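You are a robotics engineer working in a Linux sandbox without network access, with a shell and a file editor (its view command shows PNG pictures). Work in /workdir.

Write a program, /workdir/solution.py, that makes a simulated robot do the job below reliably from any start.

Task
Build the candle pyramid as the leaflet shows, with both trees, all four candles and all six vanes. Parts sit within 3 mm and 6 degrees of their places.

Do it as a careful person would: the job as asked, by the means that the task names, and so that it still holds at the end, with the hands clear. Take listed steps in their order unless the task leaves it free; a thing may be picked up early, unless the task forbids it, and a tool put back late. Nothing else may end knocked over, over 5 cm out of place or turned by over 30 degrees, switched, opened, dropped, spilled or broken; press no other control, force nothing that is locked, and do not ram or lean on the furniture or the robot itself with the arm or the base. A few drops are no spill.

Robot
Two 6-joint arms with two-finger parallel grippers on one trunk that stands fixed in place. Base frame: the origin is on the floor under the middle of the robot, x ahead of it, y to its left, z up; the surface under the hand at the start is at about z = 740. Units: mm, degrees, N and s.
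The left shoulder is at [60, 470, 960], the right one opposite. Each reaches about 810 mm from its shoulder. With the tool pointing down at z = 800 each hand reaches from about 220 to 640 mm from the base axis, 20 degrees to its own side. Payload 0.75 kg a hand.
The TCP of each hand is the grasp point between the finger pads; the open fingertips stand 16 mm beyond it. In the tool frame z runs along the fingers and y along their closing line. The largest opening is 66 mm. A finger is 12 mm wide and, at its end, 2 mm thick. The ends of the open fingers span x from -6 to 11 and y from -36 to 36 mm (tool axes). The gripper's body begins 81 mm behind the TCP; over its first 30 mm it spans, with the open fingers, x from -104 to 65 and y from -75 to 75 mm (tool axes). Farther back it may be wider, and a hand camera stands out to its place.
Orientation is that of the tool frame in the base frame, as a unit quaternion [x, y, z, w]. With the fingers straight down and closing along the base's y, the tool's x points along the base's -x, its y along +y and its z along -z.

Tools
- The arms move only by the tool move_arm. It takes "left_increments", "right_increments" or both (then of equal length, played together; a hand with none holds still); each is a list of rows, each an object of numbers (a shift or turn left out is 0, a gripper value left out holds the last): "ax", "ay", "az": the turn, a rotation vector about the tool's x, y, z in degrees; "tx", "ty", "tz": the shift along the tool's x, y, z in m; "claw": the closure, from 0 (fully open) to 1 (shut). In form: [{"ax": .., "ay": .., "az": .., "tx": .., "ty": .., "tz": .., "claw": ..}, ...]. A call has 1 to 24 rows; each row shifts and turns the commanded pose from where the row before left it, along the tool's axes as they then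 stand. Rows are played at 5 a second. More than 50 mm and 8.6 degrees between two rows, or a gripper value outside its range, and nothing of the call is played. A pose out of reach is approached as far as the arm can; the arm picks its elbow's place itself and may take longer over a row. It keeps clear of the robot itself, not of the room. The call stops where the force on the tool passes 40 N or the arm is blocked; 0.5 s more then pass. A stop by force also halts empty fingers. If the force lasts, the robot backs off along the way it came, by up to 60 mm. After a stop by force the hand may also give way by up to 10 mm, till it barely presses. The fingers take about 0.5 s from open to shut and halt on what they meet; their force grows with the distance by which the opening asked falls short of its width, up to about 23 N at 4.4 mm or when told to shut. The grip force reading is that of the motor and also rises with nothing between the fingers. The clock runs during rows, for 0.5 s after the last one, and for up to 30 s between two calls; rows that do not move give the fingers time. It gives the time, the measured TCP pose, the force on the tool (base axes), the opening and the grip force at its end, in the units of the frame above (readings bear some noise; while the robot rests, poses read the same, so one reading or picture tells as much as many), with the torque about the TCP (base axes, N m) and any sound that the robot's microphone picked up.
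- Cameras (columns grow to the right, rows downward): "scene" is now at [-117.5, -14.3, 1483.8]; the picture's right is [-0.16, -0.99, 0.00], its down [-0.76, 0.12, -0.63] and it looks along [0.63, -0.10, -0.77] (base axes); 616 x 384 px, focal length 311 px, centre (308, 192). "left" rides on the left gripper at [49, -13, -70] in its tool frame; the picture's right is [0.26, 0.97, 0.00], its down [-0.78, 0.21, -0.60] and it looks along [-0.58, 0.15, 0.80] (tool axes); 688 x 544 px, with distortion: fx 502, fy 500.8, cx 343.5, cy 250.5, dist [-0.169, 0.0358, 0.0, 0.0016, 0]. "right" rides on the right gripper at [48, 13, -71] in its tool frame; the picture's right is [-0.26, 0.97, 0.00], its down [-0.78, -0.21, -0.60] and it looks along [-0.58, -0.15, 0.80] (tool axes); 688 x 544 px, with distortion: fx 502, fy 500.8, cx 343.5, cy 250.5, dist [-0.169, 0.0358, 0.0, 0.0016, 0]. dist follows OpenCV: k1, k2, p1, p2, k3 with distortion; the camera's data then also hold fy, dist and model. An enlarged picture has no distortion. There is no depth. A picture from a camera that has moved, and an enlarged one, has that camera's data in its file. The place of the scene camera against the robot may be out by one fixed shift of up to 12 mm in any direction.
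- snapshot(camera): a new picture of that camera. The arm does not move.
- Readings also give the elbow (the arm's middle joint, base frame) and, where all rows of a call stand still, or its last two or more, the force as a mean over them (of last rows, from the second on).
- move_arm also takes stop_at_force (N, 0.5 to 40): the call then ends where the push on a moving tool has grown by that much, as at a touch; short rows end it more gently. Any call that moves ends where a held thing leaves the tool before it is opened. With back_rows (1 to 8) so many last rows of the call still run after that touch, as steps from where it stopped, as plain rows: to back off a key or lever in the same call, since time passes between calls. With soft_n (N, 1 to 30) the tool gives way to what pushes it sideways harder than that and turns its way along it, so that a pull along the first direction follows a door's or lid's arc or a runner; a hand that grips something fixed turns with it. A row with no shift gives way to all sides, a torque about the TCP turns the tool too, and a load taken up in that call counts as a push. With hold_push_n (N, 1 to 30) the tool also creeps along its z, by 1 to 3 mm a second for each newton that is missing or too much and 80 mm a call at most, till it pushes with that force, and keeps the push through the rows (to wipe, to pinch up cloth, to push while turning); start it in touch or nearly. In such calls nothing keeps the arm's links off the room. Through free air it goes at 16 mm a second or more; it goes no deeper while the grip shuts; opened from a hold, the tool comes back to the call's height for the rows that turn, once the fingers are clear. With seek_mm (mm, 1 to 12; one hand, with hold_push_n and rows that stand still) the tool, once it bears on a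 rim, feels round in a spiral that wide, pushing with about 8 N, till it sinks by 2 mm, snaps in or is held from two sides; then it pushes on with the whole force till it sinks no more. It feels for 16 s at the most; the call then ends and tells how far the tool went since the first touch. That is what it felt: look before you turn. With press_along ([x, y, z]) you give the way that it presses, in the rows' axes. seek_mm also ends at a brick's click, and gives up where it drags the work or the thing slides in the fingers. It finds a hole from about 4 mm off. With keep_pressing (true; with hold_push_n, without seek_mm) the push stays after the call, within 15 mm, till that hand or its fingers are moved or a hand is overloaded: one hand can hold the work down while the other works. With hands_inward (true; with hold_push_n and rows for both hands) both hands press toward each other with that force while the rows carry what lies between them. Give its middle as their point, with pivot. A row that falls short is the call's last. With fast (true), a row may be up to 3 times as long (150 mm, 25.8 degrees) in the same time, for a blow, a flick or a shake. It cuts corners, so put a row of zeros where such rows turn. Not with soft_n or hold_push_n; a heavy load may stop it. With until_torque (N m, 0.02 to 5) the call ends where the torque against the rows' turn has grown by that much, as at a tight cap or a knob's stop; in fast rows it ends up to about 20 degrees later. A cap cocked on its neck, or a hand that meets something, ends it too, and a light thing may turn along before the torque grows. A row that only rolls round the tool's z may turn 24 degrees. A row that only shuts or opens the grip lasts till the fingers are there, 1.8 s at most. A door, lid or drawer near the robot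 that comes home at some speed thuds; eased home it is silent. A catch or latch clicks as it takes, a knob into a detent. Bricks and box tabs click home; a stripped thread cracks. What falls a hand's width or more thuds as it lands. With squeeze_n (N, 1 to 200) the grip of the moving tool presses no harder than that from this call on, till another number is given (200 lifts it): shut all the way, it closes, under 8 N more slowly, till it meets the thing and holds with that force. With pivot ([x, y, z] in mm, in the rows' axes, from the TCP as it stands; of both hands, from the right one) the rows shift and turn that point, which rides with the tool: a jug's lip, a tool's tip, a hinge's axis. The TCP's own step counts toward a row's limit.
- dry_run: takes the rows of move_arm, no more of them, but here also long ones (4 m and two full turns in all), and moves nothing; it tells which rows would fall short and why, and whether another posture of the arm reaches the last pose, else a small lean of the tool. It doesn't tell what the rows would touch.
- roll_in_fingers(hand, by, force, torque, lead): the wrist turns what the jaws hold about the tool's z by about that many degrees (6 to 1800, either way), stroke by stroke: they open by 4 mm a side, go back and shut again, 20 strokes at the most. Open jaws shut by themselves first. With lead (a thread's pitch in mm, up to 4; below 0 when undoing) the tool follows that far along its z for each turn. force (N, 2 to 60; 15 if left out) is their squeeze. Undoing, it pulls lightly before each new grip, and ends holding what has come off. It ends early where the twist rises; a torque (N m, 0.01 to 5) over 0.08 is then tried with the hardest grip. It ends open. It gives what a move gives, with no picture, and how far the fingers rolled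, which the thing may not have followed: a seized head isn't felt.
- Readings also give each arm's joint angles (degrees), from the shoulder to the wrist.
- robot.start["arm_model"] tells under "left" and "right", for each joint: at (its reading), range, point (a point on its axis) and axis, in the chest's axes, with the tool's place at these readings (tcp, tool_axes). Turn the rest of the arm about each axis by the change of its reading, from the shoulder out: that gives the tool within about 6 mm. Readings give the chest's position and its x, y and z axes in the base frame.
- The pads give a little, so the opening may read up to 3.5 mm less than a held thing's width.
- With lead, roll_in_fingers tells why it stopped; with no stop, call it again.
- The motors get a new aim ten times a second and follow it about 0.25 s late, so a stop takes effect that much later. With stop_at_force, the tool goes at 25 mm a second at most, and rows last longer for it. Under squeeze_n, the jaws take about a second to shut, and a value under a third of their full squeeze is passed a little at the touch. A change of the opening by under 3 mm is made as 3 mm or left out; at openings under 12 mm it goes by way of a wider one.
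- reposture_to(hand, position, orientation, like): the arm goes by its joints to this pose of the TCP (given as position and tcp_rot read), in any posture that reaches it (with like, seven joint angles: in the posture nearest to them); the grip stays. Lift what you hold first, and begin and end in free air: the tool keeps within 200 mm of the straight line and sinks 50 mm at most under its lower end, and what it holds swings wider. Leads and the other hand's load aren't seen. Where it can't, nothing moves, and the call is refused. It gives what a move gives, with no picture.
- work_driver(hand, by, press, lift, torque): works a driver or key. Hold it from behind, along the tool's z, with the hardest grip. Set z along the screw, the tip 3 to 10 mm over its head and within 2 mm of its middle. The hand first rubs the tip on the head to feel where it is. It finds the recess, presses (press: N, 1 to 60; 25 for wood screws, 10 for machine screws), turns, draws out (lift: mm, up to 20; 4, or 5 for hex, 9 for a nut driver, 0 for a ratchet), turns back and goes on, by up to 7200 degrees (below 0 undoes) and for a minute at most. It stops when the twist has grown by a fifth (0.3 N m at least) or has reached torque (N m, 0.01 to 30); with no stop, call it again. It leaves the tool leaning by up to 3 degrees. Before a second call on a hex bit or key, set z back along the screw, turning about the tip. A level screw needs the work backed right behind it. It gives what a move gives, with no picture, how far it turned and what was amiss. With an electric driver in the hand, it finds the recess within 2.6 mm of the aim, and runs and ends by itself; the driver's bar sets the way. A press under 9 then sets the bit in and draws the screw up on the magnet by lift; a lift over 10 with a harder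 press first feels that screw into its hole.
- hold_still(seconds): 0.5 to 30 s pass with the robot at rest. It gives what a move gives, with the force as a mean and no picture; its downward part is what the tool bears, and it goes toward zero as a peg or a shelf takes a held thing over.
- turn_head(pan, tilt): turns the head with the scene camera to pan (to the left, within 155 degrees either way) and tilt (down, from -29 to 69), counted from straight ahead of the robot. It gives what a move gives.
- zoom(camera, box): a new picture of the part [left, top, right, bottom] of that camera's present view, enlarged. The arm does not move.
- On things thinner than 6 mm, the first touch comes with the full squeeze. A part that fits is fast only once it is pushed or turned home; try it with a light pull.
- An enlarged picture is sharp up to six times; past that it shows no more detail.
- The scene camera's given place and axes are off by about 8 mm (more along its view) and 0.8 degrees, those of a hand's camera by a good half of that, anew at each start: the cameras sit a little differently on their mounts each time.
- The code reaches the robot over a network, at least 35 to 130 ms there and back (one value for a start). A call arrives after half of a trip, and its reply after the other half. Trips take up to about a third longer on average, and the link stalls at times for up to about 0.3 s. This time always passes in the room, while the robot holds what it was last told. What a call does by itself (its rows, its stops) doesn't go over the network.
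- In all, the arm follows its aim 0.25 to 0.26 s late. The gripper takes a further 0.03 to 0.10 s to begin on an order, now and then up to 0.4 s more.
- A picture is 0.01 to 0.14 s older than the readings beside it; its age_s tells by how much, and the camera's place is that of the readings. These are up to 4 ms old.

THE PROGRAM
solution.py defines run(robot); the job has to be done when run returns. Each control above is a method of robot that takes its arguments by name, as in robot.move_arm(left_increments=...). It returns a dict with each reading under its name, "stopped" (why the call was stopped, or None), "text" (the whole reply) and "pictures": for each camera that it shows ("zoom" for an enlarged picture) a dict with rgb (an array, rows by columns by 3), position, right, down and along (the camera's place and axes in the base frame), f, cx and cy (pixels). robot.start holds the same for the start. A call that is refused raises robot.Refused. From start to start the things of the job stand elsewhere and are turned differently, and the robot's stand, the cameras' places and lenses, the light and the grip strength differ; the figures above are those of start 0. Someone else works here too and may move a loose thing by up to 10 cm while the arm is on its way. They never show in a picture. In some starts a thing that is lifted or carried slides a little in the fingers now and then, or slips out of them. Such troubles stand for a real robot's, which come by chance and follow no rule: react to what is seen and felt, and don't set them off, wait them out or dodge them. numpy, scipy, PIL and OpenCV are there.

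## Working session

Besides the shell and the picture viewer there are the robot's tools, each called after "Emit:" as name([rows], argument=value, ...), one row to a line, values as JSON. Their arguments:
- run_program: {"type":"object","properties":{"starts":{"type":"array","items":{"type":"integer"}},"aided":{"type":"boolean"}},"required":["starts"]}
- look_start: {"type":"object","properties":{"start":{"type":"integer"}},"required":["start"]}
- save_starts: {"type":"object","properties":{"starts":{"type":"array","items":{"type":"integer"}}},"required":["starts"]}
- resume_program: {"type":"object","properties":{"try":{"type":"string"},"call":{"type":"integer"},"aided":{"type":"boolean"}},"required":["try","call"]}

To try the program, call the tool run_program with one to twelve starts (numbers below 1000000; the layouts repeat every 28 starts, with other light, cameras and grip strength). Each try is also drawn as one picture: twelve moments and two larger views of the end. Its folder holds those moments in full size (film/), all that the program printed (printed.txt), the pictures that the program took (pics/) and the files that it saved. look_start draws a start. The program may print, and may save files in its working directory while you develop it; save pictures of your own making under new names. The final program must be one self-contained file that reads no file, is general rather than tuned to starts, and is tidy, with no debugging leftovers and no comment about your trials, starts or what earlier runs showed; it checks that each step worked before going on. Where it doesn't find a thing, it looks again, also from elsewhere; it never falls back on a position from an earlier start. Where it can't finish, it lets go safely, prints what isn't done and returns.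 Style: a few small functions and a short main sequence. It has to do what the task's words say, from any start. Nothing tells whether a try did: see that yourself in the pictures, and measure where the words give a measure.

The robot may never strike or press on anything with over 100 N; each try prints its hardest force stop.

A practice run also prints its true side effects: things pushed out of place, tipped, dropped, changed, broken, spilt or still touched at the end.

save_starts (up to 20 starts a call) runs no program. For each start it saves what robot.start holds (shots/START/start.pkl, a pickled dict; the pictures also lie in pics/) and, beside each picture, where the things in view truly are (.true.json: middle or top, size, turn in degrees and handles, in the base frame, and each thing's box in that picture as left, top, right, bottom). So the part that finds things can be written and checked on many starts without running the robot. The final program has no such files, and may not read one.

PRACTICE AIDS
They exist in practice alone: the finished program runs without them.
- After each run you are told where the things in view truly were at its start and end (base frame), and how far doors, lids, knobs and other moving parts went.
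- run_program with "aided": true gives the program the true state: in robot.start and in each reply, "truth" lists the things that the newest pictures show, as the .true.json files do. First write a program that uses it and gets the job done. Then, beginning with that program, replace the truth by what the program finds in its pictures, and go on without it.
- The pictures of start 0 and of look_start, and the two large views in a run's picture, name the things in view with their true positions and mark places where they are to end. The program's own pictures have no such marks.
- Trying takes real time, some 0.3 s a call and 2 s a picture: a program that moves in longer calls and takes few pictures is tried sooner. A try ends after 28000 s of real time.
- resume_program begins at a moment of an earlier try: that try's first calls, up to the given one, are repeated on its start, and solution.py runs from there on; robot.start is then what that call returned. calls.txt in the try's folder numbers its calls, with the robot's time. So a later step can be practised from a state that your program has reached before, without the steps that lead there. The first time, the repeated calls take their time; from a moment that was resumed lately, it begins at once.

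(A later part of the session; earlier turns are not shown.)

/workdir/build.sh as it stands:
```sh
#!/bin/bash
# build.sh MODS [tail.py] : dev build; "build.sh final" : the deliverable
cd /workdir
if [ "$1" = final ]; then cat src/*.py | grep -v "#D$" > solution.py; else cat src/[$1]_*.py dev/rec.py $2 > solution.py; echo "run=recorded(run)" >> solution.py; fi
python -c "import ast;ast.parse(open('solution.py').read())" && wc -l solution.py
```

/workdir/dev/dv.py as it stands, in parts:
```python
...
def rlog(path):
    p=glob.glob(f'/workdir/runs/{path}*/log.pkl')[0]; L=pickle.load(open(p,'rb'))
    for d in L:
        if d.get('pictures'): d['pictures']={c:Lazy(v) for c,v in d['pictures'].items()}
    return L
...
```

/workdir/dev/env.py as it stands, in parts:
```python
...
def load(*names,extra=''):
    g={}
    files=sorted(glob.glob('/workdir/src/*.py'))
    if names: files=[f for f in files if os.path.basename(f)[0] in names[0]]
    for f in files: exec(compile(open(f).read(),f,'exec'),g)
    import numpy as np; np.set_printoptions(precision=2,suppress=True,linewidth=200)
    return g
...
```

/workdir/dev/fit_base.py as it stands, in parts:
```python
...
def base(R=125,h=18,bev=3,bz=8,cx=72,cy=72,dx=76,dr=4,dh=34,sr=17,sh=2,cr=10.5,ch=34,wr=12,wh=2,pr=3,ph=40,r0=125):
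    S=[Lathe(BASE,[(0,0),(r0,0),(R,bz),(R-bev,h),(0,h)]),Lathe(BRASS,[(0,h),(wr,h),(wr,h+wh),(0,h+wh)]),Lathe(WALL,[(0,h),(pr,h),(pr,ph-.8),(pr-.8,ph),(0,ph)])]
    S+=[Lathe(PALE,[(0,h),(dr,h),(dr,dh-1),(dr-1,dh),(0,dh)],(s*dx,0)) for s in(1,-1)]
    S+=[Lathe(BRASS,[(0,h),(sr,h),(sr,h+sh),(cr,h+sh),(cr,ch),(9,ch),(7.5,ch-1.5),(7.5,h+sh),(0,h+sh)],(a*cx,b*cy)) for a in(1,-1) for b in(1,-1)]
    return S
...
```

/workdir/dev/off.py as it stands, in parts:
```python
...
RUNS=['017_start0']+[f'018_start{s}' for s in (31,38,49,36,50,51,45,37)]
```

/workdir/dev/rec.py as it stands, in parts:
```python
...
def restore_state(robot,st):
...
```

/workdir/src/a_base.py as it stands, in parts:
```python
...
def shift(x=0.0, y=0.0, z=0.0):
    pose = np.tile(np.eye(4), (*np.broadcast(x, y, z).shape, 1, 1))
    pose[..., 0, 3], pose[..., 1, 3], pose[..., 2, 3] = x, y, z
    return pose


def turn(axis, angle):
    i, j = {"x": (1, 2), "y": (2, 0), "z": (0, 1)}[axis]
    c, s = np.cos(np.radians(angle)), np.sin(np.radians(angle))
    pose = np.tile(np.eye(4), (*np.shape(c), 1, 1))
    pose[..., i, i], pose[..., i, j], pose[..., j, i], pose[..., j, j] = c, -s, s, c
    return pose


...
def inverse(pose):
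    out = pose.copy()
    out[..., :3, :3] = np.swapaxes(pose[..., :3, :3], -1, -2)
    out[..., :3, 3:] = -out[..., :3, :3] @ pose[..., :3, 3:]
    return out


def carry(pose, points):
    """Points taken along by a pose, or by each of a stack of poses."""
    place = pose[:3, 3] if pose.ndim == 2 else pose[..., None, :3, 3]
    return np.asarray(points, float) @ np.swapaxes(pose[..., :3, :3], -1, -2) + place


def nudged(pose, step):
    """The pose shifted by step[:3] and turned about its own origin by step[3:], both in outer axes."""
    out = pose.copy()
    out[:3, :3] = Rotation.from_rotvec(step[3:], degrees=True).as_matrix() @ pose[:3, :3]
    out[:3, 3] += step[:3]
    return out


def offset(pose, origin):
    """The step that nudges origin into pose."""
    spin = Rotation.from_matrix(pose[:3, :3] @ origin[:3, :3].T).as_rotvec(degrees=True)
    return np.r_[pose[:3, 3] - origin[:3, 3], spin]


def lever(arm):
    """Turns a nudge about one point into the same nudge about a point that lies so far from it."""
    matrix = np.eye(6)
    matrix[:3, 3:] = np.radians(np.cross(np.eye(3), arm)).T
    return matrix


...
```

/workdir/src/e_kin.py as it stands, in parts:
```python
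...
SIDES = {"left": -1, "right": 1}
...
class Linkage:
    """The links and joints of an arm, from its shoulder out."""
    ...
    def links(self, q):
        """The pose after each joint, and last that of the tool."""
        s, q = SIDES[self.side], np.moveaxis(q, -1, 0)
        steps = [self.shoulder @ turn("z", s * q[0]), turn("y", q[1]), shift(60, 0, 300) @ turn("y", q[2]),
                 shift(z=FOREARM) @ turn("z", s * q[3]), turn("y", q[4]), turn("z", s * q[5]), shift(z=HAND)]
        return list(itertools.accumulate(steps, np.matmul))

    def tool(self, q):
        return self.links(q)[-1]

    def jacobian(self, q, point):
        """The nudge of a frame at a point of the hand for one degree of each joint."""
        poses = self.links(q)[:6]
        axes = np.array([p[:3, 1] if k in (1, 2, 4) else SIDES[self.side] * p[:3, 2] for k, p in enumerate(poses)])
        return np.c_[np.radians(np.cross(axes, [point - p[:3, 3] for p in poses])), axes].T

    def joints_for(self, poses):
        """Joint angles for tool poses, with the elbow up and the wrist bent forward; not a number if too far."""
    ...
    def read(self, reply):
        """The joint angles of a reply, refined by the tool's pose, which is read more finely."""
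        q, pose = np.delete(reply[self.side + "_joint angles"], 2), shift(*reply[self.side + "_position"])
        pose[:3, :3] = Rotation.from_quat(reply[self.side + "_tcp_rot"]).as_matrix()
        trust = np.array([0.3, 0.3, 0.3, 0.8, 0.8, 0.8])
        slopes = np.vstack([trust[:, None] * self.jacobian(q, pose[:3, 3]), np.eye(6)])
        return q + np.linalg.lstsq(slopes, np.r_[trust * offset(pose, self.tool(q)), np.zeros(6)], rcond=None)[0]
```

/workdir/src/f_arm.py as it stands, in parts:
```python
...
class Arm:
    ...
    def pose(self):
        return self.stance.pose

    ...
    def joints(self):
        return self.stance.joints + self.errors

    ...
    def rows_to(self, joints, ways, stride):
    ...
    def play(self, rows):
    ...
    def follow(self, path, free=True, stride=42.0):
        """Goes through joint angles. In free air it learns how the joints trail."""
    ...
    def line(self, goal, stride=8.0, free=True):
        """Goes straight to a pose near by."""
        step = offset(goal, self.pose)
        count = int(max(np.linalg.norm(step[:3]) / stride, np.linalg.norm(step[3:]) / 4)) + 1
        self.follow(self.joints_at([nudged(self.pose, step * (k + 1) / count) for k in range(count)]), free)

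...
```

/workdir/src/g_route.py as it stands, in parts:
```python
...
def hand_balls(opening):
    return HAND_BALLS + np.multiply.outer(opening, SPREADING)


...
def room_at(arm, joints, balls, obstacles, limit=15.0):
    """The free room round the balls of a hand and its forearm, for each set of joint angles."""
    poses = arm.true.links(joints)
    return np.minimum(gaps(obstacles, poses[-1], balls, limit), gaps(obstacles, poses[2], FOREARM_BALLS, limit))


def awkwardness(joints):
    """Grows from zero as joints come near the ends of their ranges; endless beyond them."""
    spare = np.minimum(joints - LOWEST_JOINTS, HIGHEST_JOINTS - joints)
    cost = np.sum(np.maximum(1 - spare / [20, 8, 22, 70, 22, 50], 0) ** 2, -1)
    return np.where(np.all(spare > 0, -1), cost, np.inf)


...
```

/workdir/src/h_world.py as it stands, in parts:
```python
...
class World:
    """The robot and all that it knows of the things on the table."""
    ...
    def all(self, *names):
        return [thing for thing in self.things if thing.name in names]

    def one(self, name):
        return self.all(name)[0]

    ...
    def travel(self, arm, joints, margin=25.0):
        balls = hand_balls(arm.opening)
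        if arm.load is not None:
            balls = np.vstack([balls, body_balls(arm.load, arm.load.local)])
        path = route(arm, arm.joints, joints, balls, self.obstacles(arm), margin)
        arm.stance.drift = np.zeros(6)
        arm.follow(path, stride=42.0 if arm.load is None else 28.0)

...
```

View /workdir/runs/019_start0/film.png

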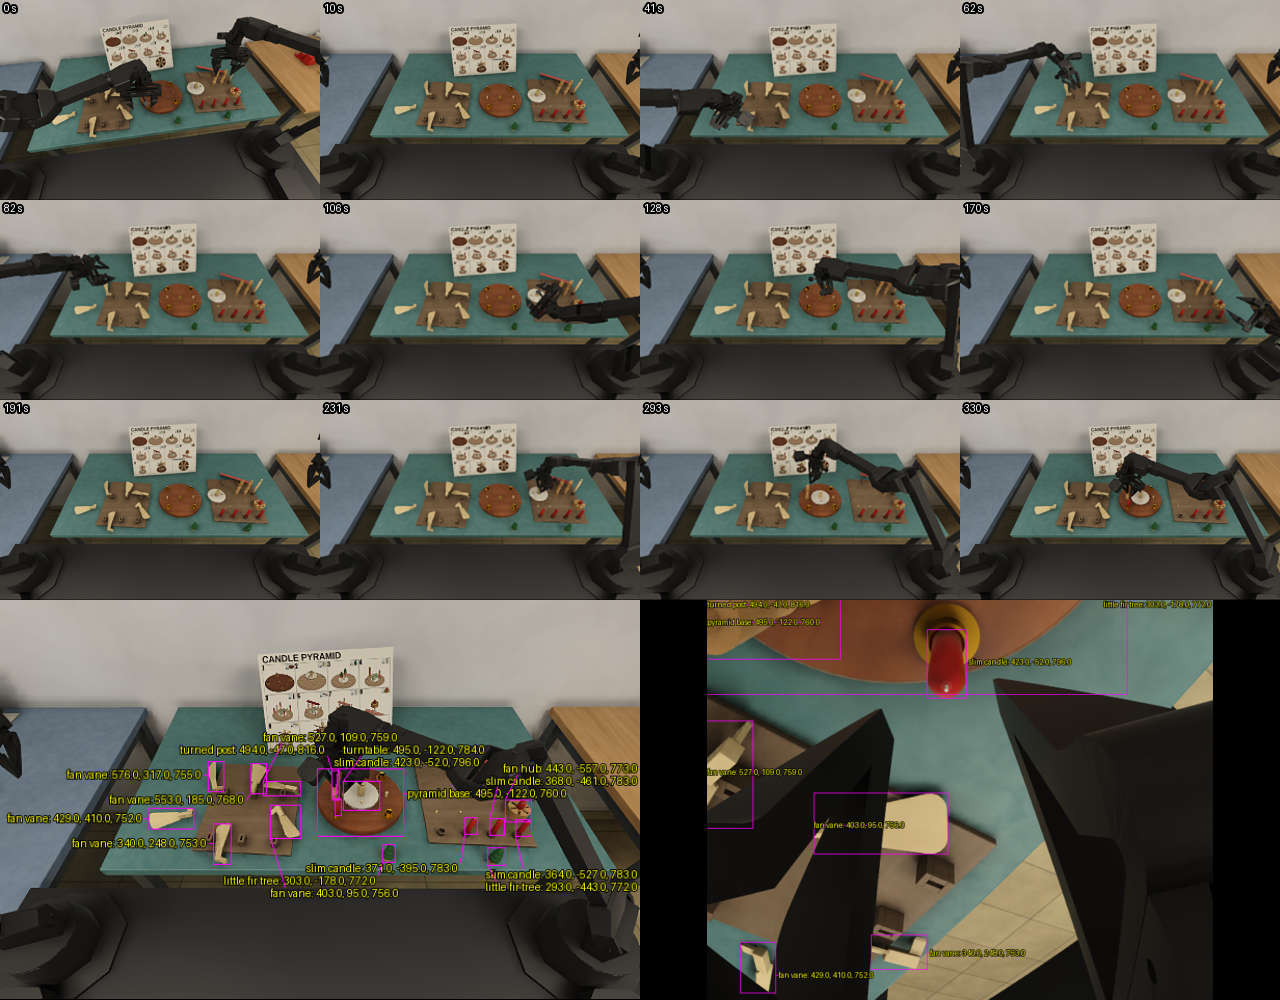

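```bash
cd /workdir && cat > dev/t_ctl.py <<'EOF'
from scipy.optimize import nnls
def run(robot):
    w=restore_state(robot,_pk.load(open('/workdir/runs/019_start0/state_found.pkl','rb'))); a=w.arms[1]
    rng=np.random.default_rng(1); base=w.one('base'); rec=[]
    for k in range(8):
        while True:
            P=base.pose@shift(*rng.uniform(-70,70,2),rng.uniform(110,170))@turn('z',rng.uniform(0,360))@turn('y',180-rng.choice([0,15,30,45,60]))
            q=a.true.joints_for(np.array([P,shift(z=40)@P]))
            if awkwardness(q).max()<.2: break
        w.travel(a,q[1]); a.line(shift(z=30)@P); print('pose',k,q[0].round())
        for i in range(10):
            d=a.true.joints_for(shift(z=-2.5*(i+1))@shift(z=30)@P)-a.true.joints_for(shift(z=-2.5*i)@shift(z=30)@P)
            if i==0: way=np.where(d>=0,1,-1); print('  d',d)
            d=way*np.maximum(np.abs(d),0.0)*rng.uniform(.5,1.5,6)
            q0,c0=a.joints,a.command; c1=c0+d; A,B=a.nominal.tool(c0),a.nominal.tool(c1); a.command=c1
            a.play([dict(zip(("tx","ty","tz","ax","ay","az"),(offset(inverse(A)@B,np.eye(4))/[1000,1000,1000,1,1,1]).tolist())),{},{}])
            rec.append((k,i,q0,d,a.joints-q0,a.command-a.stance.joints))
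            if k<3: print('    err',a.joints-q0-d,'lag',a.command-a.stance.joints, (a.true.tool(a.joints)-a.true.tool(q0+d))[:3,3].round(1))
    _pk.dump(rec,open('rec.pkl','wb'))
EOF
./build.sh a-k dev/t_ctl.py
```

```text
1686 solution.py
```

Emit:
resume_program(try="019_start0", call=81)

```text
start 0: the program ran to its end; ended at 328 s after 98 calls; force stops 0; side effects: none; picture: runs/020_start0/film.png
truly, at the start (base frame, mm): pyramid base middle [495.0, -122.0, 760.0], turned -89.0 degrees; slim candle middle [375.0, -328.0, 783.0], turned -93.0 degrees; slim candle middle [371.0, -394.0, 783.0], turned -93.0 degrees; slim candle middle [368.0, -460.0, 783.0], turned -93.0 degrees; slim candle middle [364.0, -526.0, 783.0], turned -93.0 degrees; turntable middle [520.0, -340.0, 771.0], turned 6.0 degrees; little fir tree middle [303.0, -178.0, 772.0], turned 135.0 degrees; little fir tree middle [293.0, -443.0, 772.0], turned -58.0 degrees; turned post middle [538.0, -462.0, 806.0], turned -93.0 degrees; turned post middle [536.0, -510.0, 806.0], turned -93.0 degrees; cross beam middle [669.0, -483.0, 759.0], turned 57.0 degrees; centre shaft middle [533.0, -558.0, 810.0], turned -93.0 degrees; fan hub middle [443.0, -556.0, 773.0], turned 35.0 degrees; fan vane middle [429.0, 410.0, 752.0], turned 110.0 degrees; fan vane middle [340.0, 248.0, 753.0], turned 1.0 degrees; fan vane middle [403.0, 95.0, 756.0], turned -151.0 degrees
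truly, at the end (base frame, mm): pyramid base middle [495.0, -122.0, 760.0], turned -89.0 degrees; slim candle middle [375.0, -328.0, 783.0], turned -93.0 degrees; slim candle middle [371.0, -394.0, 783.0], turned -93.0 degrees; slim candle middle [368.0, -460.0, 783.0], turned -93.0 degrees; slim candle middle [364.0, -526.0, 783.0], turned -93.0 degrees; turntable middle [520.0, -340.0, 771.0], turned 6.0 degrees; little fir tree middle [303.0, -178.0, 772.0], turned 135.0 degrees; little fir tree middle [293.0, -443.0, 772.0], turned -58.0 degrees; turned post middle [538.0, -462.0, 806.0], turned -93.0 degrees; turned post middle [536.0, -510.0, 806.0], turned -93.0 degrees; cross beam middle [669.0, -483.0, 759.0], turned 57.0 degrees; fan hub middle [443.0, -556.0, 773.0], turned 35.0 degrees; fan vane middle [429.0, 410.0, 752.0], turned 110.0 degrees; fan vane middle [340.0, 248.0, 753.0], turned 1.0 degrees; fan vane middle [403.0, 95.0, 756.0], turned -151.0 degrees; fan vane middle [576.0, 317.0, 755.0], turned 18.0 degrees
.21 -0.29 -0.13] [-0.3  0.2  0.1]
    err [-0.02  0.17 -0.4   0.01  0.28 -0.07] lag [-0.03 -1.04  0.74  0.2  -0.57 -0.05] [0.7 0.2 0.5]
    err [0.01 0.1  0.02 0.3  0.02 0.05] lag [-0.04 -1.14  0.72 -0.1  -0.59 -0.1 ] [-0.8  0.7 -1.2]
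    err [ 0.01 -0.06  0.03  0.02  0.03 -0.01] lag [-0.04 -1.08  0.69 -0.11 -0.63 -0.09] [-0.2  0.   0.4]
    err [-0.03  0.18 -0.23  0.04  0.27 -0.02] lag [-0.01 -1.26  0.93 -0.16 -0.9  -0.06] [ 0.1 -0.2 -0.7]
    err [ 0.02  0.01 -0.24  0.    0.23 -0.08] lag [-0.03 -1.27  1.17 -0.16 -1.13  0.01] [0.1 0.3 1.1]
    err [-0.01  0.03 -0.12  0.05 -0.02 -0.02] lag [-0.02 -1.3   1.28 -0.21 -1.11  0.03] [0.4 0.4 0.4]
    err [-0.01 -0.09  0.59 -0.   -0.47  0.  ] lag [-0.01 -1.21  0.7  -0.21 -0.64  0.03] [-0.8 -0.6 -2.2]
    err [ 0.01 -0.13 -0.2   0.    0.15 -0.07] lag [-0.02 -1.09  0.89 -0.22 -0.79  0.09] [0.4 0.4 2.3]
    err [ 0.01  0.03 -0.04  0.01 -0.04  0.1 ] lag [-0.03 -1.11  0.94 -0.22 -0.75 -0.  ] [0.2 0.3 0. ]
pose 2 [  20.   36.   93.   80.   50. -116.]
  d [-0.    0.27  0.08  0.28 -0.08 -0.44]
    err [-0.   -0.36 -0.07 -0.12  0.1   0.02] lag [ 0.12 -2.06  0.56  0.73 -0.09 -0.64] [0.2 0.2 3.7]
    err [ 0.03 -0.3  -0.    0.06  0.05  0.27] lag [ 0.09 -1.76  0.56  0.67 -0.14 -0.91] [-0.   0.5  3.1]
    err [ 0.01 -0.33  0.08  0.13 -0.22 -0.42] lag [ 0.08 -1.43  0.48  0.54  0.08 -0.49] [ 0.7 -0.1  2.7]
    err [ 0.15 -0.35  0.1  -0.04 -0.11 -0.13] lag [-0.07 -1.07  0.39  0.58  0.2  -0.36] [-0.7  1.   2.6]
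    err [ 0.01 -0.2  -0.04 -0.21  0.08  0.23] lag [-0.08 -0.88  0.42  0.79  0.12 -0.59] [-0.2  0.1  1.7]
    err [ 0.   -0.09 -0.03 -0.22  0.03  0.43] lag [-0.09 -0.78  0.46  1.02  0.09 -1.02] [-0.2 -0.1  0.6]
    err [ 0.02 -0.01 -0.01  0.01  0.01  0.06] lag [-0.1  -0.77  0.47  1.    0.08 -1.09] [-0.   0.2  0.2]
    err [-0.03 -0.06 -0.06  0.06  0.03 -0.19] lag [-0.08 -0.71  0.52  0.94  0.05 -0.9 ] [0.4 0.  1.1]
    err [ 0.01  0.04 -0.01  0.19  0.02 -0.15] lag [-0.09 -0.75  0.54  0.76  0.03 -0.75] [0.1 0.3 0.1]
    err [ 0.02  0.04  0.19  0.2  -0.19 -0.19] lag [-0.1  -0.79  0.35  0.56  0.23 -0.56] [-0.1 -0.2 -1.2]
pose 3 [ 58.  51.  52. -41.  95. 114.]
  d [ 0.    0.12  0.26  0.03 -0.28  0.25]
pose 4 [ 46.  54.  41.   0.  86. -92.]
  d [ 0.   -0.02  0.52 -0.   -0.5  -0.  ]
pose 5 [41. 49. 52. -3. 65. 15.]
  d [ 0.    0.08  0.33 -0.01 -0.41  0.03]
pose 6 [ 62.  47.  75. -69.  63. 112.]
  d [ 0.    0.25  0.06 -0.14 -0.12  0.32]
pose 7 [ 56.  32.  80. -32.  61.  84.]
  d [ 0.    0.16  0.23 -0.1  -0.34  0.22]
calls 99 cpu 1
```

```bash
cd /workdir/dev && cat > g1.py <<'EOF'
from off import *
def moves(L,side,cmd0=None):
    K=Linkage(side); first=[d for d in L if 'left_position' in d][0]; q=K.read(first); C=K.tool(q) if cmd0 is None else K.tool(cmd0); out=[]; C0=C
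    for d in L[1:]:
        if d['call']!='move_arm': continue
        rows=d['args'].get(side+'_increments')
        if not rows: continue
        P=[C]
        for r in rows:
            s=np.array([r.get(k,0) for k in('tx','ty','tz','ax','ay','az')])*[1000,1000,1000,1,1,1]; P.append(P[-1]@nudged(np.eye(4),s))
        C=P[-1]; Q=K.joints_for(np.array(P)); q1=K.read(d)
        if rows[-1]=={} and np.isfinite(Q).all():
            # final monotonic run of each joint
            run=np.zeros(6)
            for k in range(6):
                dq=np.diff(Q[:,k]); dq=dq[np.abs(dq)>1e-6]
                if len(dq):
                    j=len(dq)-1
                    while j>0 and dq[j-1]*dq[-1]>0: j-=1
                    run[k]=dq[j:].sum()
            sure=(np.abs(run)>[1,3.5,2.5,2,2,2])|((np.abs(q1-q)>[.08,.1,.15,.2,.2,.2])&(np.abs(run-(Q[-1]-Q[0]))<1e-3)&(run*(q1-q)>0))
            out.append(dict(q=q1,c=Q[-1],way=np.sign(run)*sure,C0=C0,big=np.abs(Q[-1]-Q[0]).max()>8))
        q=q1
    return out
def torques(K,q):
    "gravity torque on each joint of unit masses at the elbow, wrist, and in the hand"
    P=K.links(q); pts=[P[2][:3,3],P[3][:3,3],carry(P[6],[0,0,-110]),carry(P[6],[-50,0,-110])]
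    T=np.array([K.jacobian(q,p)[2] for p in pts]).T/np.radians(1)/500
    T[2:,0]=0; T[3:,1]=0
    return T
if __name__=='__main__':
  from scipy.optimize import least_squares
  D=[]
  for name in RUNS+['019_start0']:
    L=rlog(name)
    for side in SIDES:
        K=Linkage(side); M=moves(L,side)
        for m in M:
            m['T']=torques(K,m['q']); P=K.tool(m['q']); m['E']=np.linalg.solve(K.jacobian(m['q'],P[:3,3]),lever(P[:3,3]-m['C0'][:3,3]))
        D.append((name,side,M))
  pickle.dump(D,open('g1.pkl','wb')); print([len(d[2]) for d in D])
EOF
python g1.py; cat > g2.py <<'EOF'
from g1 import *
from scipy.optimize import least_squares
D=pickle.load(open('g1.pkl','rb'))
# params: masses(3: elbow, wrist, offset; hand=1), sag per joint(6), band0(6), band1(6); per run-arm: E(6), scale of sag, scale of band
def pred(m,g,e):
    tau=m['T']@np.array([g[0],g[1],1,g[2]]); 
    return g[3:9]*tau*(1+e[6])+m['way']*(g[9:15]+g[15:21]*np.abs(tau))*(1+e[7])+m['E']@e[:6]
sig=np.array([.07,.15,.2,.25,.25,.25]); se=np.array([4,4,4,.7,.7,.7,.2,.3])
def res(x):
    g=x[:21]; r=[g/5]
    for i,(n,s,M) in enumerate(D):
        e=x[21+8*i:29+8*i]; r.append(e/se)
        r+=[((m['c']-m['q']-pred(m,g,e))/sig)[m['way']!=0] for m in M]
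    return np.concatenate(r)
x0=np.r_[.5,.5,0,[.5]*6,[.2]*6,[.1]*6,np.zeros(8*len(D))]
r=least_squares(res,x0,loss='soft_l1',max_nfev=12); g=r.x[:21]; print('mass',g[:3],'sag',g[3:9],'band0',g[9:15],'band1',g[15:])
for i,(n,s,M) in enumerate(D):
    e=r.x[21+8*i:29+8*i]; R=np.array([np.where(m['way']!=0,m['c']-m['q']-pred(m,g,e),np.nan) for m in M]); print(n,s[0],e,'rms',np.sqrt(np.nanmean(R**2,0)))
pickle.dump(r.x,open('g2.pkl','wb'))
EOF
time python g2.py
```

```text
[13, 11, 13, 10, 14, 11, 17, 14, 14, 13, 10, 12, 12, 10, 18, 14, 13, 11, 12, 62]
mass [ 2.62  0.84 -1.44] sag [ 0.47  0.65  1.06 -0.27 -0.29 -1.24] band0 [0.03 0.66 0.31 0.33 0.17 0.02] band1 [ 0.09  0.07 -0.01 -1.26 -0.56  1.46]
017_start0 l [-0.85  0.3  -7.31  0.9   0.54 -0.08  0.14  0.11] rms [0.21 0.14 0.27 0.16 0.25 0.31]
017_start0 r [ 0.09 -0.67 -3.16 -0.45  0.66 -0.    0.08  0.05] rms [0.08 0.23 0.22 0.25 0.18 0.2 ]
018_start31 l [ 0.02  1.86 -9.24  1.26  0.09 -0.07 -0.16 -0.13] rms [0.2  0.27 0.28 0.22 0.19 0.4 ]
018_start31 r [-1.19 -1.07 -1.94 -0.15  0.53  0.09 -0.03  0.1 ] rms [0.19 0.25 0.18 0.36 0.22 0.27]
018_start38 l [ 0.82 -0.7  -5.17  0.92  0.21 -0.02 -0.35 -0.08] rms [0.22 0.13 0.27 0.32 0.39 0.41]
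018_start38 r [-2.59 -0.36 -5.31 -0.33  0.96 -0.02 -0.    0.09] rms [0.25 0.2  0.43 0.2  0.23 0.24]
018_start49 l [-0.07 -0.45 -6.32  0.82  0.45 -0.04 -0.15 -0.04] rms [0.16 0.21 0.37 0.32 0.28 0.44]
018_start49 r [ 0.18 -0.41 -3.78 -0.59  0.6   0.02  0.03 -0.04] rms [0.17 0.17 0.26 0.42 0.3  0.49]
018_start36 l [-1.32  1.44 -6.27  0.84  0.42  0.03  0.01 -0.13] rms [0.2  0.18 0.31 0.16 0.39 0.19]
018_start36 r [-0.45  0.04 -3.69 -0.24  0.66 -0.06  0.05 -0.08] rms [0.28 0.3  0.2  0.41 0.18 0.44]
018_start50 l [ 0.14  0.68 -8.23  1.06  0.43 -0.12  0.09  0.01] rms [0.24 0.15 0.37 0.3  0.22 0.34]
018_start50 r [-1.4  -0.53 -2.85 -0.18  0.57 -0.08 -0.12 -0.09] rms [0.18 0.13 0.33 0.27 0.17 0.28]
018_start51 l [ 0.79 -1.33 -5.6   0.8   0.32  0.13  0.11  0.01] rms [0.17 0.26 0.4  0.32 0.22 0.36]
018_start51 r [ 0.16 -3.88  0.21 -0.61  0.13  0.33 -0.23  0.17] rms [0.43 0.36 0.32 0.36 0.48 0.81]
018_start45 l [-0.27  0.45 -8.06  0.99  0.51 -0.08 -0.01 -0.05] rms [0.18 0.23 0.27 0.19 0.19 0.19]
018_start45 r [-0.8  -0.26 -2.54 -0.42  0.4   0.07 -0.15 -0.09] rms [0.22 0.15 0.29 0.29 0.32 0.38]
018_start37 l [-0.77 -0.53 -6.43  0.94  0.3  -0.38 -0.1   0.01] rms [0.22 0.37 0.48 0.26 0.34 0.39]
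018_start37 r [-0.76 -1.06 -6.57 -0.75  0.96  0.02  0.09 -0.  ] rms [0.21 0.58 0.69 0.33 0.24 0.26]
019_start0 l [-0.51  0.59 -7.62  1.1   0.19 -0.07 -0.01 -0.07] rms [0.18 0.16 0.18 0.37 0.28 0.31]
019_start0 r [-0.66 -1.68 -3.35 -0.15  0.63  0.    0.14  0.1 ] rms [0.16 0.17 0.25 0.21 0.24 0.27]
real	0m13.298s
user	0m14.587s
sys	0m0.192s
```

```bash
cd /workdir && cat > dev/t_fr.py <<'EOF'
def run(robot):
    w=World(robot); rng=np.random.default_rng(int(abs(robot.start['left_position'][0]*100))%1000); rec=[]
    for a in w.arms:
        a.command=a.stance.joints.copy(); a.C0=a.nominal.tool(a.command); a.friction.state[:]=0
        a.follow([a.joints+[0,-10,0,0,0,0],a.true.joints_for(shift(280, -540 * SIDES[a.side], 1100) @ turn("y", 180))],free=False)
    for a in w.arms:
        for k in range(22):
            while True:
                P=shift(rng.uniform(280,600),-SIDES[a.side]*rng.uniform(-100,550),rng.uniform(930,1020))@turn('z',rng.uniform(0,360))@turn('y',180-rng.uniform(0,80))
                q=a.true.joints_for(P)
                if awkwardness(q)<.4 and room_at(a,q[None],hand_balls(66),[w.trunk],200)[0]>90: break
            way=rng.choice([-1,1],6); d=way*np.array([1,2.5,2.5,2,2,2])
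            a.play(a.rows_to(q-d,np.zeros(6),42))
            out=[]
            for goal in (q+d*.7,q-d*.7):
                a.play(a.rows_to(goal,np.zeros(6),8)+[{},{}]); out.append((a.command.copy(),a.stance.joints.copy()))
            rec.append((a.side,way,out,a.C0))
        a.play(a.rows_to(a.true.joints_for(shift(280, -540 * SIDES[a.side], 1100) @ turn("y", 180)),np.zeros(6),42))
    _pk.dump(rec,open('rec.pkl','wb'))
EOF
./build.sh a-k dev/t_fr.py
```

```text
1686 solution.py
```

Emit:
run_program(starts=[0,31,50])

```text
start 0: the program ran to its end; ended at 389 s after 150 calls; force stops 0; side effects: none; picture: runs/021_start0/film.png
truly, at the start (base frame, mm): pyramid base middle [495.0, -122.0, 760.0], turned -89.0 degrees; slim candle middle [375.0, -328.0, 783.0], turned -93.0 degrees; slim candle middle [371.0, -394.0, 783.0], turned -93.0 degrees; slim candle middle [368.0, -460.0, 783.0], turned -93.0 degrees; slim candle middle [364.0, -526.0, 783.0], turned -93.0 degrees; turntable middle [520.0, -340.0, 771.0], turned 6.0 degrees; little fir tree middle [303.0, -178.0, 772.0], turned 135.0 degrees; little fir tree middle [293.0, -443.0, 772.0], turned -58.0 degrees; turned post middle [538.0, -462.0, 806.0], turned -93.0 degrees; turned post middle [536.0, -510.0, 806.0], turned -93.0 degrees; cross beam middle [669.0, -483.0, 759.0], turned 57.0 degrees; centre shaft middle [533.0, -558.0, 810.0], turned -93.0 degrees; fan hub middle [443.0, -556.0, 773.0], turned 35.0 degrees; fan vane middle [429.0, 410.0, 752.0], turned 110.0 degrees; fan vane middle [340.0, 248.0, 753.0], turned 1.0 degrees; fan vane middle [403.0, 95.0, 756.0], turned -151.0 degrees
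truly, at the end (base frame, mm): pyramid base middle [495.0, -122.0, 760.0], turned -89.0 degrees; slim candle middle [375.0, -328.0, 783.0], turned -93.0 degrees; slim candle middle [371.0, -394.0, 783.0], turned -93.0 degrees; slim candle middle [368.0, -460.0, 783.0], turned -93.0 degrees; slim candle middle [364.0, -526.0, 783.0], turned -93.0 degrees; turntable middle [520.0, -340.0, 771.0], turned 6.0 degrees; little fir tree middle [303.0, -178.0, 772.0], turned 135.0 degrees; little fir tree middle [293.0, -443.0, 772.0], turned -58.0 degrees; turned post middle [538.0, -462.0, 806.0], turned -93.0 degrees; turned post middle [536.0, -510.0, 806.0], turned -93.0 degrees; cross beam middle [669.0, -483.0, 759.0], turned 57.0 degrees; centre shaft middle [533.0, -558.0, 810.0], turned -93.0 degrees; fan hub middle [443.0, -556.0, 773.0], turned 35.0 degrees; fan vane middle [429.0, 410.0, 752.0], turned 110.0 degrees; fan vane middle [340.0, 248.0, 753.0], turned 1.0 degrees; fan vane middle [403.0, 95.0, 756.0], turned -151.0 degrees
calls 151 cpu 2

start 31: the program ran to its end; ended at 398 s after 156 calls; force stops 0; side effects: none; picture: runs/021_start31/film.png
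truly, at the start (base frame, mm): pyramid base middle [400.0, -38.0, 760.0], turned -88.0 degrees; slim candle middle [339.0, -236.0, 783.0], turned -90.0 degrees; slim candle middle [339.0, -302.0, 783.0], turned -90.0 degrees; slim candle middle [340.0, -368.0, 783.0], turned -90.0 degrees; slim candle middle [340.0, -434.0, 783.0], turned -90.0 degrees; turntable middle [504.0, -267.0, 771.0], turned -90.0 degrees; little fir tree middle [263.0, -390.0, 772.0], turned 31.0 degrees; little fir tree middle [609.0, -546.0, 752.0], turned 176.0 degrees; turned post middle [510.0, -360.0, 806.0], turned -90.0 degrees; turned post middle [510.0, -408.0, 806.0], turned -90.0 degrees; cross beam middle [600.0, -261.0, 761.0], turned 95.0 degrees; centre shaft middle [510.0, -456.0, 810.0], turned -90.0 degrees; fan hub middle [393.0, -446.0, 773.0], turned -9.0 degrees; fan vane middle [364.0, 478.0, 752.0], turned -157.0 degrees; fan vane middle [298.0, 275.0, 765.0], turned 173.0 degrees; fan vane middle [616.0, 93.0, 752.0], turned 77.0 degrees
truly, at the end (base frame, mm): pyramid base middle [400.0, -38.0, 760.0], turned -88.0 degrees; slim candle middle [339.0, -236.0, 783.0], turned -90.0 degrees; slim candle middle [339.0, -302.0, 783.0], turned -90.0 degrees; slim candle middle [340.0, -368.0, 783.0], turned -90.0 degrees; slim candle middle [340.0, -434.0, 783.0], turned -90.0 degrees; turntable middle [504.0, -267.0, 771.0], turned -90.0 degrees; little fir tree middle [263.0, -390.0, 772.0], turned 31.0 degrees; little fir tree middle [609.0, -546.0, 752.0], turned 176.0 degrees; turned post middle [510.0, -360.0, 806.0], turned -90.0 degrees; turned post middle [510.0, -408.0, 806.0], turned -90.0 degrees; cross beam middle [600.0, -261.0, 761.0], turned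 95.0 degrees; centre shaft middle [510.0, -456.0, 810.0], turned -90.0 degrees; fan hub middle [393.0, -446.0, 773.0], turned -9.0 degrees; fan vane middle [364.0, 478.0, 752.0], turned -157.0 degrees; fan vane middle [298.0, 275.0, 765.0], turned 173.0 degrees; fan vane middle [616.0, 93.0, 752.0], turned 77.0 degrees
calls 157 cpu 2

start 50: the program ran to its end; ended at 382 s after 151 calls; force stops 0; side effects: none; picture: runs/021_start50/film.png
truly, at the start (base frame, mm): pyramid base middle [512.0, -71.0, 760.0], turned 176.0 degrees; slim candle middle [428.0, -304.0, 783.0], turned -90.0 degrees; slim candle middle [429.0, -370.0, 783.0], turned -90.0 degrees; slim candle middle [429.0, -436.0, 783.0], turned -90.0 degrees; slim candle middle [429.0, -502.0, 783.0], turned -90.0 degrees; turntable middle [661.0, -639.0, 763.0], turned -32.0 degrees; little fir tree middle [683.0, -308.0, 780.0], turned 169.0 degrees; little fir tree middle [360.0, -296.0, 772.0], turned -168.0 degrees; turned post middle [599.0, -428.0, 806.0], turned -90.0 degrees; turned post middle [599.0, -476.0, 806.0], turned -90.0 degrees; cross beam middle [726.0, -413.0, 757.0], turned 140.0 degrees; centre shaft middle [600.0, -524.0, 810.0], turned -90.0 degrees; fan hub middle [581.0, -323.0, 773.0], turned -16.0 degrees; fan vane middle [363.0, 347.0, 748.0], turned -148.0 degrees; fan vane middle [435.0, 229.0, 761.0], turned 157.0 degrees; fan vane middle [592.0, 288.0, 755.0], turned 14.0 degrees
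truly, at the end (base frame, mm): pyramid base middle [512.0, -71.0, 760.0], turned 176.0 degrees; slim candle middle [428.0, -304.0, 783.0], turned -90.0 degrees; slim candle middle [429.0, -370.0, 783.0], turned -90.0 degrees; slim candle middle [429.0, -436.0, 783.0], turned -90.0 degrees; slim candle middle [429.0, -502.0, 783.0], turned -90.0 degrees; turntable middle [661.0, -639.0, 763.0], turned -32.0 degrees; little fir tree middle [683.0, -308.0, 780.0], turned 169.0 degrees; little fir tree middle [360.0, -296.0, 772.0], turned -168.0 degrees; turned post middle [599.0, -428.0, 806.0], turned -90.0 degrees; turned post middle [599.0, -476.0, 806.0], turned -90.0 degrees; cross beam middle [726.0, -413.0, 757.0], turned 140.0 degrees; centre shaft middle [600.0, -524.0, 810.0], turned -90.0 degrees; fan hub middle [581.0, -323.0, 773.0], turned -16.0 degrees; fan vane middle [363.0, 347.0, 748.0], turned -148.0 degrees; fan vane middle [435.0, 229.0, 761.0], turned 157.0 degrees; fan vane middle [683.0, 369.0, 752.0], turned 172.0 degrees
calls 152 cpu 2
```

```bash
cd /workdir/dev && cat > g3.py <<'EOF'
from g1 import *
from scipy.optimize import least_squares
D=[]
for s in (0,31,50):
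    R=pickle.load(open(f'/workdir/runs/021_start{s}/rec.pkl','rb'))
    for side in SIDES:
        K=Linkage(side); M=[]
        for sd,way,out,C0 in R:
            if sd!=side: continue
            (c1,q1),(c2,q2)=out; q=(q1+q2)/2; P=K.tool(q)
            if np.abs(c1-q1).max()>6 or np.abs(c2-q2).max()>6: print('odd',s,side,q.round(),c1-q1); continue
            M.append(dict(q=q,sag=(c1-q1+c2-q2)/2,band=way*((c1-q1)-(c2-q2))/2,T=torques(K,q),E=np.linalg.solve(K.jacobian(q,P[:3,3]),lever(P[:3,3]-C0[:3,3]))))
        D.append((s,side,M)); B=np.array([m['band'] for m in M]); print(s,side,len(M),'band',B.mean(0),'sd',B.std(0),'sag sd',np.std([m['sag'] for m in M],0))
def tau(m,g): return m['T']@np.array([g[0],g[1],1,g[2]])
sig=np.array([.04,.1,.12,.15,.15,.15]); se=np.array([6,6,6,1,1,1,.3])
def pred(m,g,e): return g[3:9]*tau(m,g)*(1+e[6])+m['E']@e[:6]
def res(x):
    g=x[:9]; r=[g/5]
    for i,(n,s,M) in enumerate(D):
        e=x[9+7*i:16+7*i]; r.append(e/se); r+=[(m['sag']-pred(m,g,e))/sig for m in M]
    return np.concatenate(r)
r=least_squares(res,np.r_[.5,.5,0,[.5]*6,np.zeros(7*len(D))],loss='soft_l1',max_nfev=30); g=r.x[:9]; print('mass',g[:3],'sag',g[3:9])
for i,(n,s,M) in enumerate(D):
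    e=r.x[9+7*i:16+7*i]; R=np.array([m['sag']-pred(m,g,e) for m in M]); T=np.abs([tau(m,g) for m in M]); B=np.array([m['band'] for m in M])
    fits=[np.polyfit(T[:,k],B[:,k],1) for k in (1,2,3,4)]
    print(n,s[0],e,'rms',R.std(0),'mean',R.mean(0)); print('     band fit',np.round(fits,2).tolist(),'res',[round(np.std(B[:,k]-np.polyval(f,T[:,k])),2) for k,f in zip((1,2,3,4),fits)],'T',T.mean(0))
pickle.dump(D,open('g3.pkl','wb'))
EOF
python g3.py
```

```text
0 left 22 band [0.13 0.74 0.36 0.17 0.21 0.17] sd [0.07 0.17 0.15 0.09 0.16 0.12] sag sd [0.25 0.32 0.52 0.48 0.26 0.45]
0 right 22 band [0.13 0.71 0.4  0.16 0.14 0.16] sd [0.05 0.15 0.1  0.13 0.12 0.11] sag sd [0.05 0.24 0.19 0.39 0.15 0.29]
31 left 22 band [0.14 0.65 0.5  0.12 0.2  0.12] sd [0.05 0.18 0.13 0.14 0.14 0.16] sag sd [0.25 0.35 0.17 0.46 0.33 0.56]
31 right 22 band [0.19 0.73 0.34 0.2  0.21 0.17] sd [0.07 0.15 0.19 0.14 0.15 0.17] sag sd [0.11 0.36 0.37 0.45 0.3  0.43]
50 left 22 band [0.11 0.69 0.39 0.11 0.21 0.11] sd [0.06 0.21 0.13 0.1  0.13 0.13] sag sd [0.19 0.32 0.31 0.41 0.3  0.33]
50 right 22 band [0.13 0.7  0.32 0.2  0.26 0.14] sd [0.06 0.19 0.23 0.13 0.12 0.17] sag sd [0.12 0.34 0.24 0.28 0.25 0.31]
mass [0.29 1.01 0.42] sag [-0.    0.48  0.26  1.74  1.14  0.11]
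0 l [  0.4    2.04 -12.05   1.38   0.51  -0.09   0.05] rms [0.05 0.11 0.2  0.12 0.14 0.08] mean [ 0.    0.02 -0.01 -0.01  0.05  0.03]
     band fit [[0.31, 0.01], [0.04, 0.31], [0.06, 0.16], [0.81, 0.15]] res [np.float64(0.1), np.float64(0.15), np.float64(0.09), np.float64(0.15)] T [0.   2.32 1.39 0.13 0.08 0.  ]
0 r [-1.42  0.03 -4.89 -0.26  0.68  0.09 -0.03] rms [0.05 0.07 0.12 0.19 0.11 0.22] mean [-0.01 -0.01 -0.   -0.02 -0.    0.07]
     band fit [[0.34, -0.04], [-0.37, 0.94], [0.39, 0.12], [-1.07, 0.21]] res [np.float64(0.08), np.float64(0.09), np.float64(0.13), np.float64(0.1)] T [0.   2.2  1.43 0.12 0.07 0.  ]
31 l [ -0.99   0.58 -11.61   1.25   0.6   -0.1   -0.04] rms [0.06 0.09 0.17 0.11 0.11 0.12] mean [-0.    0.01 -0.01 -0.    0.02  0.02]
     band fit [[0.29, 0.04], [0.36, -0.0], [0.51, 0.06], [0.14, 0.19]] res [np.float64(0.1), np.float64(0.12), np.float64(0.13), np.float64(0.14)] T [0.   2.1  1.38 0.13 0.08 0.  ]
31 r [-0.29 -1.35 -4.82 -0.31  0.82  0.07  0.02] rms [0.08 0.12 0.2  0.16 0.13 0.19] mean [ 0.   -0.01 -0.01 -0.   -0.    0.03]
     band fit [[0.23, 0.23], [0.0, 0.34], [0.17, 0.18], [0.15, 0.19]] res [np.float64(0.1), np.float64(0.19), np.float64(0.14), np.float64(0.15)] T [0.   2.21 1.33 0.12 0.09 0.  ]
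50 l [ -0.44   1.84 -12.11   1.2    0.69  -0.05  -0.02] rms [0.1  0.13 0.16 0.14 0.1  0.16] mean [-0.    0.01 -0.02 -0.01  0.03  0.05]
     band fit [[0.37, -0.09], [-0.06, 0.47], [0.23, 0.08], [0.07, 0.21]] res [np.float64(0.08), np.float64(0.13), np.float64(0.1), np.float64(0.13)] T [0.   2.12 1.39 0.14 0.06 0.  ]
50 r [-0.71 -0.36 -5.33 -0.13  0.83 -0.05  0.03] rms [0.07 0.11 0.18 0.13 0.16 0.19] mean [-0.   -0.01  0.03 -0.04  0.01  0.07]
     band fit [[0.32, 0.02], [-0.34, 0.79], [0.22, 0.18], [-0.2, 0.28]] res [np.float64(0.11), np.float64(0.23), np.float64(0.13), np.float64(0.12)] T [0.   2.13 1.39 0.11 0.08 0.  ]
```

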